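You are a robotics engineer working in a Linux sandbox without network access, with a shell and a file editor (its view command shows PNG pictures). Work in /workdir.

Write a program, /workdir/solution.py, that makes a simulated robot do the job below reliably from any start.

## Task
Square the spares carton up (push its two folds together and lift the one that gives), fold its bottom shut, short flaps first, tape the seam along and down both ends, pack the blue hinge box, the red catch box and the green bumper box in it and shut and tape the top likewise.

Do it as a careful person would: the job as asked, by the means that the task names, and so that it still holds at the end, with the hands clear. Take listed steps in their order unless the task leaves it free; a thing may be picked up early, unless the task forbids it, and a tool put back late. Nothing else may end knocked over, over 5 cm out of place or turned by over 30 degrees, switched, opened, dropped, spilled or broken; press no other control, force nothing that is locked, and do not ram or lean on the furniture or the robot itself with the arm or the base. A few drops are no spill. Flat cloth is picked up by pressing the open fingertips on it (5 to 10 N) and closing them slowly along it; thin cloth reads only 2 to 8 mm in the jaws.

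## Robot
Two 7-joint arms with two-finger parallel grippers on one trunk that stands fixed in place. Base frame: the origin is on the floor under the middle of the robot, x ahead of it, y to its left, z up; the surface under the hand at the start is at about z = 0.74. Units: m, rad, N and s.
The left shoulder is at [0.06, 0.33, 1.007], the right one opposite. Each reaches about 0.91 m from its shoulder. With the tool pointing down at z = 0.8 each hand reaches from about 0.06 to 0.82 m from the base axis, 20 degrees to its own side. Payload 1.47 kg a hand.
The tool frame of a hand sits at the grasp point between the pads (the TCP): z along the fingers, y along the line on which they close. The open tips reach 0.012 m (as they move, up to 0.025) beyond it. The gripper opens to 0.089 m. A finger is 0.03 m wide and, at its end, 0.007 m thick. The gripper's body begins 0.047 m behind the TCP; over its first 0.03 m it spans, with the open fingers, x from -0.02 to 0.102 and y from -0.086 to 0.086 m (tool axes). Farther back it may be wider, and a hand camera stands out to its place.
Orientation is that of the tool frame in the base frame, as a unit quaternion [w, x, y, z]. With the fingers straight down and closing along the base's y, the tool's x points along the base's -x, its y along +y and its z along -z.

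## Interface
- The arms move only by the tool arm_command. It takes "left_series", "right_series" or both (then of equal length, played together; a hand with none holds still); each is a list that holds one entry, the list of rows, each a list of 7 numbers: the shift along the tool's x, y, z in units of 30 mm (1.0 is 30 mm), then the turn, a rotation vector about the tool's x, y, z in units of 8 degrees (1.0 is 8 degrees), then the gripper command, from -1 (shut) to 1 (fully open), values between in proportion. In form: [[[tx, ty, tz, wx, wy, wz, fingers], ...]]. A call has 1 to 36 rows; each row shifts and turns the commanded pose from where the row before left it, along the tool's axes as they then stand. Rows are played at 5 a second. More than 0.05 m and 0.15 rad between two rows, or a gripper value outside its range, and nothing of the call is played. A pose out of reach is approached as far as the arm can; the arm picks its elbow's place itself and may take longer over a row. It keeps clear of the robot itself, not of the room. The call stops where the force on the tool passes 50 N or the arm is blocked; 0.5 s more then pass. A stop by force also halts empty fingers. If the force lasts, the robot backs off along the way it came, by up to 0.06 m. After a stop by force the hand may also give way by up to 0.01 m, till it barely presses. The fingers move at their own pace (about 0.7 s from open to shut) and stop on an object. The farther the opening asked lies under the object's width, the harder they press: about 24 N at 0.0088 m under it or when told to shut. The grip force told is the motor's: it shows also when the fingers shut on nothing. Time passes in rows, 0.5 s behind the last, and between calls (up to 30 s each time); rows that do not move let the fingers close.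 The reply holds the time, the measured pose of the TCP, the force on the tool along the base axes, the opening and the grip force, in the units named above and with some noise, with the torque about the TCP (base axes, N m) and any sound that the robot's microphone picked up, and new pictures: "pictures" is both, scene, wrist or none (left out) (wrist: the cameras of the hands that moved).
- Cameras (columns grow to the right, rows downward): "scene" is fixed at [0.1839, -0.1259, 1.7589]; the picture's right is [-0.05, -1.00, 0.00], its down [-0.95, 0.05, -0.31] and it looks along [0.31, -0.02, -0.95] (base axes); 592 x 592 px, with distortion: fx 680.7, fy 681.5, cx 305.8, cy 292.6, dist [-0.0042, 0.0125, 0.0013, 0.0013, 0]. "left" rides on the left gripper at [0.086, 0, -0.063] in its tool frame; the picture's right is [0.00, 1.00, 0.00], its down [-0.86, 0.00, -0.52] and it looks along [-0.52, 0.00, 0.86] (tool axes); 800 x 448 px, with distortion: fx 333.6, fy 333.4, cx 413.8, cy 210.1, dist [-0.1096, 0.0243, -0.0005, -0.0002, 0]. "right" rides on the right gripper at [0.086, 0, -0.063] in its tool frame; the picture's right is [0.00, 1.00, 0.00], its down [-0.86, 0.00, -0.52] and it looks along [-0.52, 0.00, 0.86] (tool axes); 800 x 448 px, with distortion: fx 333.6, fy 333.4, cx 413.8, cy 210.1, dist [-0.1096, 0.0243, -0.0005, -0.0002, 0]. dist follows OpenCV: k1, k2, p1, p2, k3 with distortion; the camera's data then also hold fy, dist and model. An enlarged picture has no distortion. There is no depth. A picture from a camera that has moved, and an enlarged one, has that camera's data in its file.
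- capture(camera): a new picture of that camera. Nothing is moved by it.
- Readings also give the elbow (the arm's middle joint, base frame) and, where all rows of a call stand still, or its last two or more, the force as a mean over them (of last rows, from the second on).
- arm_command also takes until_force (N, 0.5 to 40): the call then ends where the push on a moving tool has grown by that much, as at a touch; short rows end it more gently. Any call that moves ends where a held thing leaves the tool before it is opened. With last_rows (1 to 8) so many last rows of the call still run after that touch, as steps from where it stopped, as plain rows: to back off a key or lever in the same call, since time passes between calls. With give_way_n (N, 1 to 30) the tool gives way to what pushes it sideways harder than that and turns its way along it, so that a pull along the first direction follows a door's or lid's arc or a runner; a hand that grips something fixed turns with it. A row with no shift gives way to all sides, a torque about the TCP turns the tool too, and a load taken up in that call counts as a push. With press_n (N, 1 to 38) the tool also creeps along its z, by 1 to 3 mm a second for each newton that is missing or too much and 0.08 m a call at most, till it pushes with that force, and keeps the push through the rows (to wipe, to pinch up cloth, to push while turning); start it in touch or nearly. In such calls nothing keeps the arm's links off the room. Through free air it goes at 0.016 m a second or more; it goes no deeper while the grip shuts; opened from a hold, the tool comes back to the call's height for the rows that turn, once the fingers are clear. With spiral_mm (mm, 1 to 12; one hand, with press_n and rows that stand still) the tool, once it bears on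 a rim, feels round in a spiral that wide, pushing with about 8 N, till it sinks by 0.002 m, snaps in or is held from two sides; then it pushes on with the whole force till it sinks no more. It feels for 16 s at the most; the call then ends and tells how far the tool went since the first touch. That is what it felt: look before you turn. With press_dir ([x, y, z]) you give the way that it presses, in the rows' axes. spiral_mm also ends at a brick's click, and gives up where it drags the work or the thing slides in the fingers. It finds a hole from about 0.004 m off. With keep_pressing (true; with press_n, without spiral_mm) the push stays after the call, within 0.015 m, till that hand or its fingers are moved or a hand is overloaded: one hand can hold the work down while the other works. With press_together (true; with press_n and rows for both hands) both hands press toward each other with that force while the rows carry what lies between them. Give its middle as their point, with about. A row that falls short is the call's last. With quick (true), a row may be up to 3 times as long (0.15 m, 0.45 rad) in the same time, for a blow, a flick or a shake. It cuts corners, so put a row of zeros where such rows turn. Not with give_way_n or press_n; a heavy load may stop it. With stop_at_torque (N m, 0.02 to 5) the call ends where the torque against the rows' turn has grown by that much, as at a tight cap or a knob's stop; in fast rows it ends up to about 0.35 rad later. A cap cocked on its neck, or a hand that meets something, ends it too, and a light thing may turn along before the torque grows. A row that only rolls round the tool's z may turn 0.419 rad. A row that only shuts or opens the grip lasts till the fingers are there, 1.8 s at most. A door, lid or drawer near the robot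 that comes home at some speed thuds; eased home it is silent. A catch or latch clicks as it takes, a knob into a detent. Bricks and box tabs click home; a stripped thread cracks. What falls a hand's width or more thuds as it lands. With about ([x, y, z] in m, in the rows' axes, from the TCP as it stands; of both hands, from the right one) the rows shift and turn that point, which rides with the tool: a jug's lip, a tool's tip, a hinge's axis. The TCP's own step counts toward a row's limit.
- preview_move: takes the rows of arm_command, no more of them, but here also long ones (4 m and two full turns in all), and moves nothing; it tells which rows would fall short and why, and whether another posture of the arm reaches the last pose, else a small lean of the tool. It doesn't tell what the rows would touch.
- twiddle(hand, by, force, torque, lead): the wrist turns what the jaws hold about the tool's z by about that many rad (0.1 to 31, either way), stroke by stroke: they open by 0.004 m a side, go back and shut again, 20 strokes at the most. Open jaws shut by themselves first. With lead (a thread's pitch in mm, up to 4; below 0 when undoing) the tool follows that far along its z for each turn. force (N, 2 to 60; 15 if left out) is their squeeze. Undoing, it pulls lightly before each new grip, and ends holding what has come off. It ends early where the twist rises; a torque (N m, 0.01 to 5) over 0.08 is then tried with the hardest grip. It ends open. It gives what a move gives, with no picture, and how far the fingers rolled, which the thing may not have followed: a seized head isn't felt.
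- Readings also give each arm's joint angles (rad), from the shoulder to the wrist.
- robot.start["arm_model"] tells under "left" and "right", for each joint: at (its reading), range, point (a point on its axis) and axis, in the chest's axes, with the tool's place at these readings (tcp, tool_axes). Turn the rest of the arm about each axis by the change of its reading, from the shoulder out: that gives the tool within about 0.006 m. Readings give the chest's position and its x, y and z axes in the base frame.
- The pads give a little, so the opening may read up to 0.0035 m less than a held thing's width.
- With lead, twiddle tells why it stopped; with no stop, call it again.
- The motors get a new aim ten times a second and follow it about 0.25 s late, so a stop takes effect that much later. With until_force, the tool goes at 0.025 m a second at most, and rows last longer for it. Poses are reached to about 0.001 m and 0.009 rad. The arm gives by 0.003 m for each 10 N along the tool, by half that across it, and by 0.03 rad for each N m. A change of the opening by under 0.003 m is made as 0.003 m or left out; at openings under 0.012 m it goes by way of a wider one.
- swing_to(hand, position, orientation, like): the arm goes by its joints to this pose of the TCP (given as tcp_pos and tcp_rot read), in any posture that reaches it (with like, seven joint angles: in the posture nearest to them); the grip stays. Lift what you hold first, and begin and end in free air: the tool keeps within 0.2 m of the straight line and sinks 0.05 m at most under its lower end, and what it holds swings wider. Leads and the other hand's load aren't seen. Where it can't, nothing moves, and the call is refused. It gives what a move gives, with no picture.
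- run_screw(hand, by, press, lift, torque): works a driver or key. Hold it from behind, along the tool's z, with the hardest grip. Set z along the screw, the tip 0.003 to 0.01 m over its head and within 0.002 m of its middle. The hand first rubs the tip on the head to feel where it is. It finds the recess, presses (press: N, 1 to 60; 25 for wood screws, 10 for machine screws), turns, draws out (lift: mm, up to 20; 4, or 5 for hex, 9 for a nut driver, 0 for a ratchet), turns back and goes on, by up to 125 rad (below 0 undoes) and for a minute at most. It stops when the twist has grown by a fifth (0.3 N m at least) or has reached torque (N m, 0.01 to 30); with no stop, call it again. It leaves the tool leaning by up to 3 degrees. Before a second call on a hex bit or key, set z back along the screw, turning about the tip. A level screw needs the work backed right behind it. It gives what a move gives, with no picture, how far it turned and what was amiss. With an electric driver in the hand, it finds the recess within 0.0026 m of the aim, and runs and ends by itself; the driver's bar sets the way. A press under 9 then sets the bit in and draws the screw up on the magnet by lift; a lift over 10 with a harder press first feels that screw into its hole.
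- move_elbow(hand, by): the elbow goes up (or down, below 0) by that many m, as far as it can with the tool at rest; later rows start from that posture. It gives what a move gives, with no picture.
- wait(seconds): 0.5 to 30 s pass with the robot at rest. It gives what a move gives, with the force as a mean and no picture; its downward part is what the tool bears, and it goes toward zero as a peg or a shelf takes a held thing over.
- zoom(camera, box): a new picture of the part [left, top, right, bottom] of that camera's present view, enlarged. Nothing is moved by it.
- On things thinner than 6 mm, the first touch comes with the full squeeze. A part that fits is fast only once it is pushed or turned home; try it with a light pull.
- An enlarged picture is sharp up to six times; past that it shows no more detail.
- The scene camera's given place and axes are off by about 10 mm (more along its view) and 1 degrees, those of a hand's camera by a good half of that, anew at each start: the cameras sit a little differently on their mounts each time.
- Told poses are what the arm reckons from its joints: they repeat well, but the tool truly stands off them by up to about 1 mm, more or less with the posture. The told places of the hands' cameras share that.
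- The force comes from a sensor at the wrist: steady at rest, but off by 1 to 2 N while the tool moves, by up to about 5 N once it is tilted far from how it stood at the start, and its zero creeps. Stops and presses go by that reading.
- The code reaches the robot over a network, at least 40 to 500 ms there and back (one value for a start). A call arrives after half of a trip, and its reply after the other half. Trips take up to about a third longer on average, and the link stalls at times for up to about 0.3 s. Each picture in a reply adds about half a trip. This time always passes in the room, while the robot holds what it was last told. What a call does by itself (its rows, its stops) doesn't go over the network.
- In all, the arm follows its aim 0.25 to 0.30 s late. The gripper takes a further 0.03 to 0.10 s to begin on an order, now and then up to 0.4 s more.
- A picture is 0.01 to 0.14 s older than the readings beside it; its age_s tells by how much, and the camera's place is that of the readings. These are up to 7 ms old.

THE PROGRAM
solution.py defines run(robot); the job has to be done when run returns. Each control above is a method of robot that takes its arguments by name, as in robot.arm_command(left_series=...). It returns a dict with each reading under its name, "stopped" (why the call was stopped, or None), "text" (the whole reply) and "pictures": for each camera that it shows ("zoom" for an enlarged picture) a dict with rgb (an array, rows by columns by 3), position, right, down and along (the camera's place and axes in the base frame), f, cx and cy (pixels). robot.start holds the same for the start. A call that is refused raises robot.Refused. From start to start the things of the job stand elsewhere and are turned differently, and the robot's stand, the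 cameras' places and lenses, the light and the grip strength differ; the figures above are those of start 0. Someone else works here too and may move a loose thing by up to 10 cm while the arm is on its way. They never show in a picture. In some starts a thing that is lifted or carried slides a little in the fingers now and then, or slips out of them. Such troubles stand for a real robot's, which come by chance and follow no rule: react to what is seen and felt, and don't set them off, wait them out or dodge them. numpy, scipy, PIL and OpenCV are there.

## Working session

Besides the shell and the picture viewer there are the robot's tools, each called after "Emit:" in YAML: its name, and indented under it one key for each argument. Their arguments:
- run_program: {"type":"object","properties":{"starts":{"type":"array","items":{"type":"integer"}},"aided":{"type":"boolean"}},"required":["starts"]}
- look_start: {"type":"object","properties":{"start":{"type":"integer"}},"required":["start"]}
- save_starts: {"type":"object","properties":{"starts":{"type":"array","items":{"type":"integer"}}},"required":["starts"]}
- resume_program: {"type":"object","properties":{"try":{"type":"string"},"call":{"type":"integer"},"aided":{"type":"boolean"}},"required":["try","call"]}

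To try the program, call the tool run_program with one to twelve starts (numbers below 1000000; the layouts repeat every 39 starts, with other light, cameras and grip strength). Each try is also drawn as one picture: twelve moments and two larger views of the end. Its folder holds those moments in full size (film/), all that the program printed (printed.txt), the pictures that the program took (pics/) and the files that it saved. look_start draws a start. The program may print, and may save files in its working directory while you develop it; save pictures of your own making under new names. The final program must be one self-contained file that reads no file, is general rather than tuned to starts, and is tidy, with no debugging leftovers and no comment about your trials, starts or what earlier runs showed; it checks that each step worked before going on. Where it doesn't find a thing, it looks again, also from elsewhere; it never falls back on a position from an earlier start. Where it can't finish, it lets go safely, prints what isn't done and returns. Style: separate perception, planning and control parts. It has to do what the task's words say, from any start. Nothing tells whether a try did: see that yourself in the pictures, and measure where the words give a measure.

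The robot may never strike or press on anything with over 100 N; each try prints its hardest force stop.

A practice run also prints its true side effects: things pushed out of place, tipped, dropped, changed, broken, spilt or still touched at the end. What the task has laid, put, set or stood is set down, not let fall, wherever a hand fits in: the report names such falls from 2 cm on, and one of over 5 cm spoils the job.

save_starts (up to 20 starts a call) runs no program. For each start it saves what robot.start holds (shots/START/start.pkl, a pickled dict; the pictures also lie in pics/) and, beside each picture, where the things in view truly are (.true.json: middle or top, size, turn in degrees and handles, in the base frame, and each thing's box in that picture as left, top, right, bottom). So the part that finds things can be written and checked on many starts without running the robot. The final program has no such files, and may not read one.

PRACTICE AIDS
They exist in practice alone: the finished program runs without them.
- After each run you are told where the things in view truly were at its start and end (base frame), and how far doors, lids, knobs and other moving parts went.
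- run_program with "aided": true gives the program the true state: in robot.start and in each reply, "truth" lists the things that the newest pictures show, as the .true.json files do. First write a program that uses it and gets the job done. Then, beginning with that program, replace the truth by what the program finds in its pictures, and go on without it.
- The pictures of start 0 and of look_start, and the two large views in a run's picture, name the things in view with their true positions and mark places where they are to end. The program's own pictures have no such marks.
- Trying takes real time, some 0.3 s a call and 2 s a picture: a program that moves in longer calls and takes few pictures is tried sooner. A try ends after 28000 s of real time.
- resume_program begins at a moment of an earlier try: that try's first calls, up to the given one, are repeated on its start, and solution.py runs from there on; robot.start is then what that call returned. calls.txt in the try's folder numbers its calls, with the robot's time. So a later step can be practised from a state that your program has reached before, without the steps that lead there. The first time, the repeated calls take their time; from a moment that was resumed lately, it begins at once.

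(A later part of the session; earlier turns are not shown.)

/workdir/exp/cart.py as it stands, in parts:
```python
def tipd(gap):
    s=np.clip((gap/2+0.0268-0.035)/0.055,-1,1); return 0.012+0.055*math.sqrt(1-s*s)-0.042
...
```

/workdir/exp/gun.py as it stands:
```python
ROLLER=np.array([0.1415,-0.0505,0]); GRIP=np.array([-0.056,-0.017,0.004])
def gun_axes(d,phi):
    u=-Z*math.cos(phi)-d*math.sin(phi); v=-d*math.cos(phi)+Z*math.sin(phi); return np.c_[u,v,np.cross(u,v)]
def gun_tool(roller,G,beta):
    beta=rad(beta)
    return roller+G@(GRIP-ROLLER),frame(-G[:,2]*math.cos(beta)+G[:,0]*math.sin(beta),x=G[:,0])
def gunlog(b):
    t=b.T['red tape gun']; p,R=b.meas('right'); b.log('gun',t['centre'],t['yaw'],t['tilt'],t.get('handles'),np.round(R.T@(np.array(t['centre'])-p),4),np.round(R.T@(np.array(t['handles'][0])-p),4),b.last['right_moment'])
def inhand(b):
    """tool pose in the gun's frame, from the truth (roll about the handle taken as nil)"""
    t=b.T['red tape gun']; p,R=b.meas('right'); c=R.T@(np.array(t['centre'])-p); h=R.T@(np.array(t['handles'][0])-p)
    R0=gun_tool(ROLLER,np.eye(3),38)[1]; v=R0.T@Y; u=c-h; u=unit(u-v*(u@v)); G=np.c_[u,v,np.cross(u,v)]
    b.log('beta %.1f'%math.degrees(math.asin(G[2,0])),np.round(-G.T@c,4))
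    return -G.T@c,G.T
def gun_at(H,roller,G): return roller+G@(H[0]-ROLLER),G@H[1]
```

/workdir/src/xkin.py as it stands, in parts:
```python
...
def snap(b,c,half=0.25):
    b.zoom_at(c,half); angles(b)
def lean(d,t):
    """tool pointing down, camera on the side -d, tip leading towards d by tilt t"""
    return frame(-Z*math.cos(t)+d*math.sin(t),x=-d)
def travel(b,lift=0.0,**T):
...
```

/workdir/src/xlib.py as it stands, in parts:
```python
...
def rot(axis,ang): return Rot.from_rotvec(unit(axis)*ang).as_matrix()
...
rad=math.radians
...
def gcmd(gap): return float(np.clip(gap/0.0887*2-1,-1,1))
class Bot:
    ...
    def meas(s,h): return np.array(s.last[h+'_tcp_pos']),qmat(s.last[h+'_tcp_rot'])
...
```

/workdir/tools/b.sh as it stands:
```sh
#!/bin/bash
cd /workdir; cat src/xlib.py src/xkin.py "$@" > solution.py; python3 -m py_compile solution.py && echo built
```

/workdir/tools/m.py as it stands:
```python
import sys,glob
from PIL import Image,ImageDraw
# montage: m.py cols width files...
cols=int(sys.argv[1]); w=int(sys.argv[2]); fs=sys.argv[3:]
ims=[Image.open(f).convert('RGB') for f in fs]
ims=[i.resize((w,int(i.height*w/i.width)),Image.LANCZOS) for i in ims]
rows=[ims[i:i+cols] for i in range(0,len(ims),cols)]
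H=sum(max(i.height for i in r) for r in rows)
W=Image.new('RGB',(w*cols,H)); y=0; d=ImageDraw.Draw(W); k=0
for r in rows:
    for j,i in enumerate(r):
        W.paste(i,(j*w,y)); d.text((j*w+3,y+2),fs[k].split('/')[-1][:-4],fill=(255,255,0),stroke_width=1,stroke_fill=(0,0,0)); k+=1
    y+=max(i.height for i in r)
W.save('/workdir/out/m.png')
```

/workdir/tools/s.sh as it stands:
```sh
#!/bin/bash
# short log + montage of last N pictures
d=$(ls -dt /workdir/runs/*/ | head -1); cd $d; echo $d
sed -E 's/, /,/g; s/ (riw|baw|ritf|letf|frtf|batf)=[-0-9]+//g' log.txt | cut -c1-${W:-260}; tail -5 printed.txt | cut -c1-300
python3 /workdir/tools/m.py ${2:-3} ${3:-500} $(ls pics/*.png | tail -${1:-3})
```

```bash
cd /workdir; tools/s.sh 5 3 520
```

```text
/workdir/runs/029_start1/
beta 47.8 [-0.0629 -0.0175  0.0006]
[2] 0.03 |l F 2.0,6.8,20.5 g90.8 |r e-4,-5,-0 F -3.8,-8.5,-5.8 g22.0
[3] 0.08 |l e4,1,0 F 5.3,7.3,19.7 g90.0 |r e-6,-4,1 F -7.9,-8.2,-6.4 g29.2
   !! heard: snap
[4] 0.15 |l e4,-0,-0 F 1.8,0.5,20.3 g90.8 |r F 1.6,-0.5,-5.2 g22.0
        C[0.376,-0.141,0.861] y-132.0 t90 ribf=90 babf=90 frbf=90 lebf=90 lew=87
[6]  |l e4,-0,-1 F 1.5,0.8,20.7 g90.8 |r F 1.7,-0.7,-5.0 g22.0
        C[0.376,-0.141,0.861] y-132.0 t90 ribf=90 babf=90 frbf=90 lebf=90 lew=87
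   !! stopped in row 5 (left hand): the held thing left the tool
        C[0.376,-0.141,0.861] y-132.0 t90 ribf=90 babf=90 frbf=90 lebf=90 lew=87
        C[0.376,-0.141,0.861] y-132.0 t90 lebf=90 frbf=90 lew=87 babf=90 ribf=90
```

View /workdir/out/m.png

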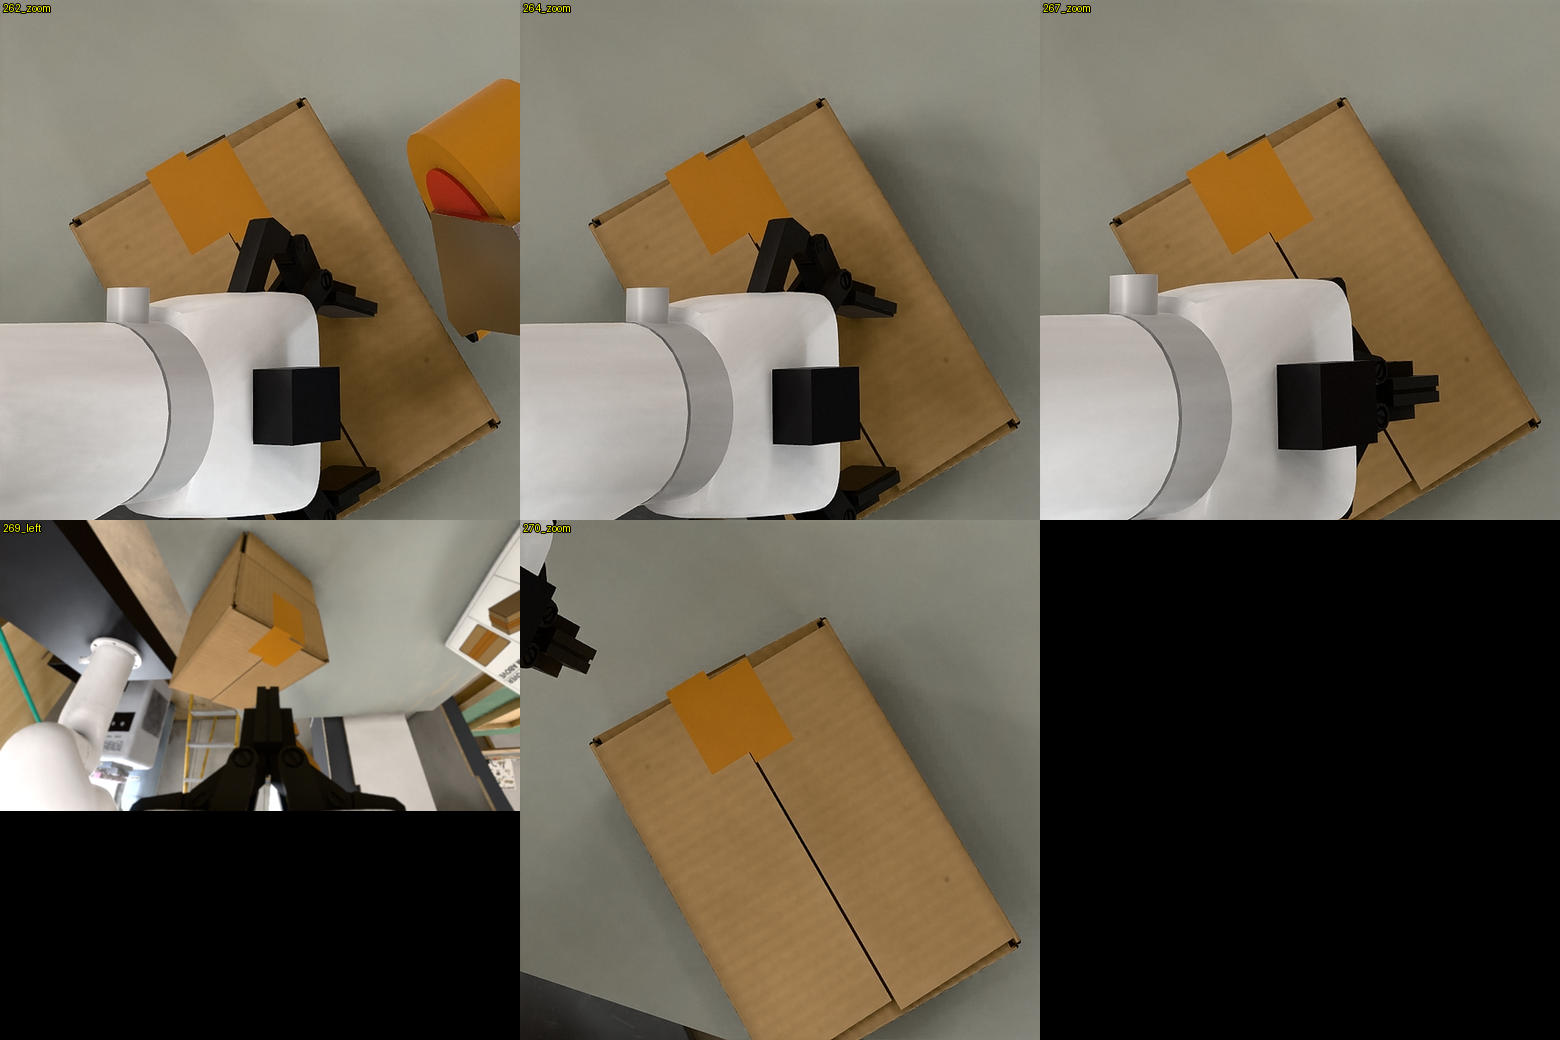

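```bash
cd /workdir
cat > exp/e8.py <<'E'
def go(b):
    c=np.array([.4302,-.192,.9137]); d=rot(Z,rad(-131.5))@X; en=np.cross(Z,d); b.B=np.c_[d,en,Z]
    H=inhand(b)
    T=lambda s,z,phi,w=0:gun_at(H,c+d*s+Z*z+en*w,gun_axes(d,rad(phi)))
    st=lambda t:b.st(t,['right'])
    b.go(right=[T(-.055,.02,5),T(-.055,.007,5)],v=.05,hold=2); st('on')
    p,R=b.meas('left'); b.go(left=[(p+Z*.03,None,1),(p+Z*.06+Y*.12,None,1),(p+Z*.06+Y*.25+X*.1,None,1)],v=.15)
    for s,phi in ((-.035,10),(-.015,20),(.005,30),(.025,40),(.045,50),(.065,60),(.085,65)):
        b.go(right=T(s,.006,phi),v=.04,w=.3,hold=2); st(s)
    inhand(b)
    m=-en*math.cos(rad(60))-d*math.sin(rad(60)); R=lean(-m,rad(20))
    L=lambda z,g=.088:(c-d*.05+Z*(z+.005)-R[:,2]*tipd(g),R,gcmd(g))
    travel(b,left=L(.06)); b.go(left=[L(.01),L(-.014)],v=.05,hold=2); b.st(); snap(b,c,.18)
    for a in (0,30,60,90):
        b.go(right=T(.098+.010*math.sin(rad(a)),-.003+.011*math.cos(rad(a)),70),v=.03,hold=3); st(a)
    for z in (-.015,-.03,-.045,-.06):
        b.go(right=T(.107,z,70),v=.03,hold=3); st(z)
    for phi in (60,50,45,40,35):
        b.go(right=T(.116,-.06,phi),v=.03,w=.2,hold=3); st(phi)
E
tools/b.sh exp/gun.py exp/cart.py exp/e8.py
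```

```text
built
```

Emit:
resume_program:
  try: "028_start1"
  call: 204
  aided: true

```text
start 1: the program ran to its end; ended at 433 s after 28 calls; force stops 0; side effects: none; picture: runs/030_start1/film.png
truly, at the start (base frame, m): spares carton middle [0.59, -0.112, 0.742], turned -78.0 degrees; blue hinge box middle [0.642, 0.242, 0.758], turned -125.0 degrees; spares carton inside top [0.546, -0.121, 0.813], turned -78.0 degrees; red catch box middle [0.759, 0.272, 0.759], turned 149.0 degrees; green bumper box middle [0.694, 0.061, 0.754], turned 129.0 degrees; spares carton back bottom flap middle [0.534, -0.267, 0.751], turned to 0.0 degrees (shut 90.0, open 0.0); spares carton front bottom flap middle [0.505, -0.13, 0.742], turned to 0.0 degrees (shut 90.0, open 0.0); spares carton left bottom flap middle [0.503, -0.099, 0.748], turned to 0.0 degrees (shut 90.0, open 0.0); spares carton back wall middle [0.618, -0.249, 0.751], turned to 178.0 degrees (shut 90.0, open 0.0); spares carton left wall middle [0.584, -0.083, 0.748], turned to 2.0 degrees (shut 90.0, open 0.0); spares carton left top flap middle [0.664, -0.066, 0.748], turned to 0.0 degrees (shut 90.0, open 0.0); spares carton back top flap middle [0.703, -0.231, 0.751], turned to 0.0 degrees (shut 90.0, open 0.0); spares carton front top flap middle [0.674, -0.094, 0.742], turned to 0.0 degrees (shut 90.0, open 0.0)
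truly, at the end (base frame, m): spares carton middle [0.276, -0.186, 0.861], turned -147.0 degrees; blue hinge box middle [0.642, 0.242, 0.758], turned -125.0 degrees; spares carton inside top [0.316, -0.246, 0.906], turned -147.0 degrees; red catch box middle [0.759, 0.272, 0.759], turned 149.0 degrees; green bumper box middle [0.694, 0.061, 0.754], turned 129.0 degrees; spares carton left wall middle [0.398, -0.192, 0.861], turned to 87.2 degrees (shut 90.0, open 0.0); spares carton left bottom flap middle [0.368, -0.21, 0.908], turned to 90.1 degrees (shut 90.0, open 0.0); spares carton back bottom flap middle [0.33, -0.28, 0.912], turned to 90.3 degrees (shut 90.0, open 0.0); spares carton right bottom flap middle [0.258, -0.286, 0.908], turned to 90.2 degrees (shut 90.0, open 0.0); red tape gun middle [0.417, -0.13, 0.769], turned -45.0 degrees; spares carton front bottom flap middle [0.296, -0.216, 0.912], turned to 90.3 degrees (shut 90.0, open 0.0); spares carton back wall middle [0.349, -0.31, 0.861], turned to 92.8 degrees (shut 90.0, open 0.0); spares carton right wall middle [0.228, -0.304, 0.861], turned to 87.2 degrees (shut 90.0, open 0.0); spares carton front top flap middle [0.277, -0.186, 0.775], turned to 0.4 degrees (shut 90.0, open 0.0)
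truly, parts that move: spares carton back bottom flap turns from 90 (shut) to 0 (open) degrees: 0 at the start, 0 to 90.3 on the way, 90.3 at the end; spares carton front bottom flap turns from 90 (shut) to 0 (open) degrees: 0 at the start, 0 to 90.3 on the way, 90.3 at the end; spares carton left bottom flap turns from 90 (shut) to 0 (open) degrees: 0 at the start, 0 to 90.1 on the way, 90.1 at the end; spares carton back wall turns from 90 (shut) to 0 (open) degrees: 178 at the start, 92.8 to 178 on the way, 92.8 at the end; spares carton left wall turns from 90 (shut) to 0 (open) degrees: 2 at the start, 2 to 87.2 on the way, 87.2 at the end; spares carton left top flap turns from 90 (shut) to 0 (open) degrees: 0 at the start, 0 to 0 on the way, 0 at the end; spares carton back top flap turns from 90 (shut) to 0 (open) degrees: 0 at the start, 0 to 0 on the way, 0 at the end; spares carton front top flap turns from 90 (shut) to 0 (open) degrees: 0 at the start, -1.3 to 0.4 on the way, 0.4 at the end
```

```bash
cd /workdir; tools/s.sh 2 2 520
```

```text
/workdir/runs/030_start1/
beta 47.8 [-0.0629 -0.0175  0.0006]
[2] on |r e-0,0,4 F 1.7,-0.6,3.1 g22.0
   !! heard: rip stopped in row 4 (left hand): the held thing left the tool
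   !! heard: snap,thud stopped in row 9 (right hand): the held thing left the tool
[6] -0.035 |r e-3,-5,4 F 1.7,-0.6,-1.2 g0.0
[7] -0.015 |r e-3,-5,2 F 1.5,-0.8,-0.8 g0.0
[8] 0.005 |r e-3,-5,1 F 1.4,-0.7,-1.0 g0.0
[9] 0.025 |r e-5,-5,-1 F 1.1,-0.8,-1.0 g0.0
[10] 0.045 |r e-5,-5,-3 F 1.4,-0.8,-0.9 g0.0
[11] 0.065 |r e-6,-6,-4 F 1.2,-0.9,-0.9 g0.0
[12] 0.085 |r e-6,-6,-5 F 1.0,-0.8,-0.8 g0.0
beta -36.3 [0.0036 0.1255 0.3713]
[14]  |l F -0.4,-0.0,-0.9 |r e-6,-6,-5 F 1.4,-1.1,-1.0 g0.0
        C[0.276,-0.186,0.861] y-147.0 t90 lew=87 lebf=90 ribf=90 babf=90 frbf=90
[16] 0 |r e-7,-6,-6 F 0.9,-0.7,-0.8 g0.0
[17] 30 |r e-7,-7,-6 F 1.0,-1.0,-0.9 g0.0
[18] 60 |r e-6,-6,-6 F 1.4,-0.9,-0.7 g0.0
[19] 90 |r e-7,-7,-6 F 1.4,-0.9,-0.5 g0.0
[20] -0.015 |r e-7,-6,-6 F 1.6,-0.7,-0.7 g0.0
[21] -0.03 |r e-8,-7,-6 F 1.3,-1.0,-0.9 g0.0
[22] -0.045 |r e-8,-8,-5 F 1.4,-1.1,-0.8 g0.0
[23] -0.06 |r e-8,-8,-6 F 1.3,-0.9,-0.4 g0.0
[24] 60 |r e-8,-8,-6 F 1.2,-0.7,-0.8 g0.0
[25] 50 |r e-7,-7,-5 F 1.2,-1.1,-1.1 g0.0
[26] 45 |r e-7,-7,-4 F 1.4,-0.8,-1.2 g0.0
[27] 40 |r e-6,-7,-4 F 1.3,-0.9,-1.1 g0.0
[28] 35 |r e-6,-7,-3 F 1.5,-0.8,-1.0 g0.0
```

```bash
cd /workdir; python3 - <<'E'
s=open('exp/e8.py').read()
s=s.replace("b.go(right=[T(-.055,.02,5),T(-.055,.007,5)],v=.05,hold=2); st('on')","b.go(right=[T(-.075,.025,0),T(-.075,.007,0)],v=.05,hold=2); st('on')")
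s=s.replace("[(p+Z*.03,None,1),(p+Z*.06+Y*.12,None,1),(p+Z*.06+Y*.25+X*.1,None,1)],v=.15)","[(p+Z*.02,None,1),(p+Z*.03-en*.15,None,1),(p+Z*.06-en*.15+Y*.15+X*.05,None,1)],v=.15)")
s=s.replace("((-.035,10)","((-.055,5),(-.035,10)")
s=s.replace("st=lambda t:b.st(t,['right'])","def st(t):\n        b.st(t,['right'])\n        if b.last['right_finger_gap']<.01: raise SystemExit")
open('exp/e8.py','w').write(s)
E
tools/b.sh exp/gun.py exp/cart.py exp/e8.py
```

```text
built
```

Emit:
resume_program:
  try: "028_start1"
  call: 204
  aided: true

```text
start 1: the program ran to its end; ended at 437 s after 28 calls; force stops 0; side effects: spares carton back bottom is still touched; spares carton front bottom is still touched; spares tape gun is still touched; picture: runs/031_start1/film.png
truly, at the start (base frame, m): spares carton middle [0.59, -0.112, 0.742], turned -78.0 degrees; blue hinge box middle [0.642, 0.242, 0.758], turned -125.0 degrees; spares carton inside top [0.546, -0.121, 0.813], turned -78.0 degrees; red catch box middle [0.759, 0.272, 0.759], turned 149.0 degrees; green bumper box middle [0.694, 0.061, 0.754], turned 129.0 degrees; spares carton back bottom flap middle [0.534, -0.267, 0.751], turned to 0.0 degrees (shut 90.0, open 0.0); spares carton front bottom flap middle [0.505, -0.13, 0.742], turned to 0.0 degrees (shut 90.0, open 0.0); spares carton left bottom flap middle [0.503, -0.099, 0.748], turned to 0.0 degrees (shut 90.0, open 0.0); spares carton back wall middle [0.618, -0.249, 0.751], turned to 178.0 degrees (shut 90.0, open 0.0); spares carton left wall middle [0.584, -0.083, 0.748], turned to 2.0 degrees (shut 90.0, open 0.0); spares carton left top flap middle [0.664, -0.066, 0.748], turned to 0.0 degrees (shut 90.0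, open 0.0); spares carton back top flap middle [0.703, -0.231, 0.751], turned to 0.0 degrees (shut 90.0, open 0.0); spares carton front top flap middle [0.674, -0.094, 0.742], turned to 0.0 degrees (shut 90.0, open 0.0)
truly, at the end (base frame, m): spares carton middle [0.38, -0.143, 0.861], turned -131.0 degrees; blue hinge box middle [0.642, 0.242, 0.758], turned -125.0 degrees; spares carton inside top [0.434, -0.191, 0.906], turned -131.0 degrees; red catch box middle [0.759, 0.272, 0.759], turned 149.0 degrees; green bumper box middle [0.694, 0.061, 0.754], turned 129.0 degrees; spares carton left bottom flap middle [0.474, -0.142, 0.908], turned to 90.0 degrees (shut 90.0, open 0.0); spares carton front bottom flap middle [0.407, -0.167, 0.912], turned to 90.3 degrees (shut 90.0, open 0.0); spares carton back bottom flap middle [0.456, -0.219, 0.912], turned to 90.3 degrees (shut 90.0, open 0.0); spares carton left wall middle [0.499, -0.117, 0.861], turned to 87.2 degrees (shut 90.0, open 0.0); red tape gun middle [0.339, -0.305, 1.033], turned 35.0 degrees; spares carton back wall middle [0.483, -0.243, 0.861], turned to 92.8 degrees (shut 90.0, open 0.0); spares carton right bottom flap middle [0.389, -0.244, 0.908], turned to 90.0 degrees (shut 90.0, open 0.0); spares carton right wall middle [0.364, -0.27, 0.861], turned to 87.2 degrees (shut 90.0, open 0.0); spares carton front top flap middle [0.378, -0.142, 0.775], turned to -2.8 degrees (shut 90.0, open 0.0); spares carton right top flap middle [0.364, -0.269, 0.779], turned to -0.0 degrees (shut 90.0, open 0.0)
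truly, parts that move: spares carton back bottom flap turns from 90 (shut) to 0 (open) degrees: 0 at the start, 0 to 90.3 on the way, 90.3 at the end; spares carton front bottom flap turns from 90 (shut) to 0 (open) degrees: 0 at the start, 0 to 90.3 on the way, 90.3 at the end; spares carton left bottom flap turns from 90 (shut) to 0 (open) degrees: 0 at the start, 0 to 90.1 on the way, 90 at the end; spares carton back wall turns from 90 (shut) to 0 (open) degrees: 178 at the start, 92.8 to 178 on the way, 92.8 at the end; spares carton left wall turns from 90 (shut) to 0 (open) degrees: 2 at the start, 2 to 87.2 on the way, 87.2 at the end; spares carton left top flap turns from 90 (shut) to 0 (open) degrees: 0 at the start, 0 to 0 on the way, 0 at the end; spares carton back top flap turns from 90 (shut) to 0 (open) degrees: 0 at the start, 0 to 0 on the way, 0 at the end; spares carton front top flap turns from 90 (shut) to 0 (open) degrees: 0 at the start, -2.8 to 2 on the way, -2.8 at the end
```

```bash
cd /workdir; tools/s.sh 2 2 520
```

```text
/workdir/runs/031_start1/
beta 47.8 [-0.0629 -0.0175  0.0006]
   !! heard: rip
[2] on |r e-0,0,4 F 0.8,-0.9,2.7 g22.0
   !! stopped in row 4 (left hand): the held thing left the tool
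   !! heard: rip
[5] -0.055 |r e1,1,5 F 0.7,-0.5,2.3 g22.0
   !! heard: rip
[6] -0.035 |r e-0,2,5 F 1.1,-0.8,2.3 g22.0
   !! heard: rip
[7] -0.015 |r e0,1,5 F 1.2,-0.8,2.7 g22.0
   !! heard: rip
[8] 0.005 |r e0,1,4 F 0.5,-0.7,0.8 g22.0
   !! heard: rip
[9] 0.025 |r e-0,1,4 F 1.0,-0.6,0.2 g22.0
   !! heard: rip
[10] 0.045 |r e0,1,3 F 1.5,-0.7,-1.2 g22.0
   !! heard: rip,rip
[11] 0.065 |r e0,0,4 F 1.2,-0.5,0.2 g22.0
   !! heard: rip
[12] 0.085 |r e-0,1,3 F 1.5,-0.9,1.1 g22.0
beta 47.6 [-0.0623 -0.0174  0.0004]
[14]  |l e-1,2,14 F -0.9,-1.3,15.3 |r e0,1,4 F 1.2,-0.3,0.1 g22.0
        C[0.378,-0.142,0.861] y-131.0 t90 lebf=90 frbf=90 babf=90 lew=87 ribf=90
[16] 0 |r e-1,0,2 F 1.7,-0.5,-2.4 g22.0
[17] 30 |r e0,1,3 F 1.5,-0.7,-1.9 g22.0
[18] 60 |r e1,1,4 F 5.0,-1.1,2.0 g22.0
[19] 90 |r e2,1,5 F 7.6,-1.3,5.1 g22.4
[20] -0.015 |r e-0,0,5 F 3.8,-1.6,5.1 g25.2
[21] -0.03 |r e-0,-0,5 F 2.3,-1.1,5.0 g28.8
[22] -0.045 |r e-1,-1,5 F 1.8,-2.2,5.1 g32.4
[23] -0.06 |r e-1,-2,5 F 1.4,-1.7,4.5 g36.0
[24] 60 |r e-0,-1,5 F 1.3,-1.6,4.7 g36.8
[25] 50 |r e0,0,6 F 0.9,-1.2,4.8 g38.8
[26] 45 |r e0,0,6 F 2.3,-1.7,5.9 g39.6
[27] 40 |r e1,0,7 F 2.1,-1.8,6.7 g40.8
[28] 35 |r e0,-0,7 F 2.4,-1.8,5.6 g41.6
```

```bash
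cd /workdir; ls; ls exp src tools; ls runs | tail -5
```

```text
__pycache__
exp
out
pics
runs
shots
solution.py
src
start0
tools
exp:
c1.py
cart.py
e1.py
e2.py
e3.py
e4.py
e5.py
e6.py
e7.py
e8.py
gun.py

src:
xkin.py
xlib.py

tools:
b.sh
g.py
inhand.py
k0.py
l.sh
m.py
s.sh
t1.py
t2.py
027_start1
028_start1
029_start1
030_start1
031_start1
```

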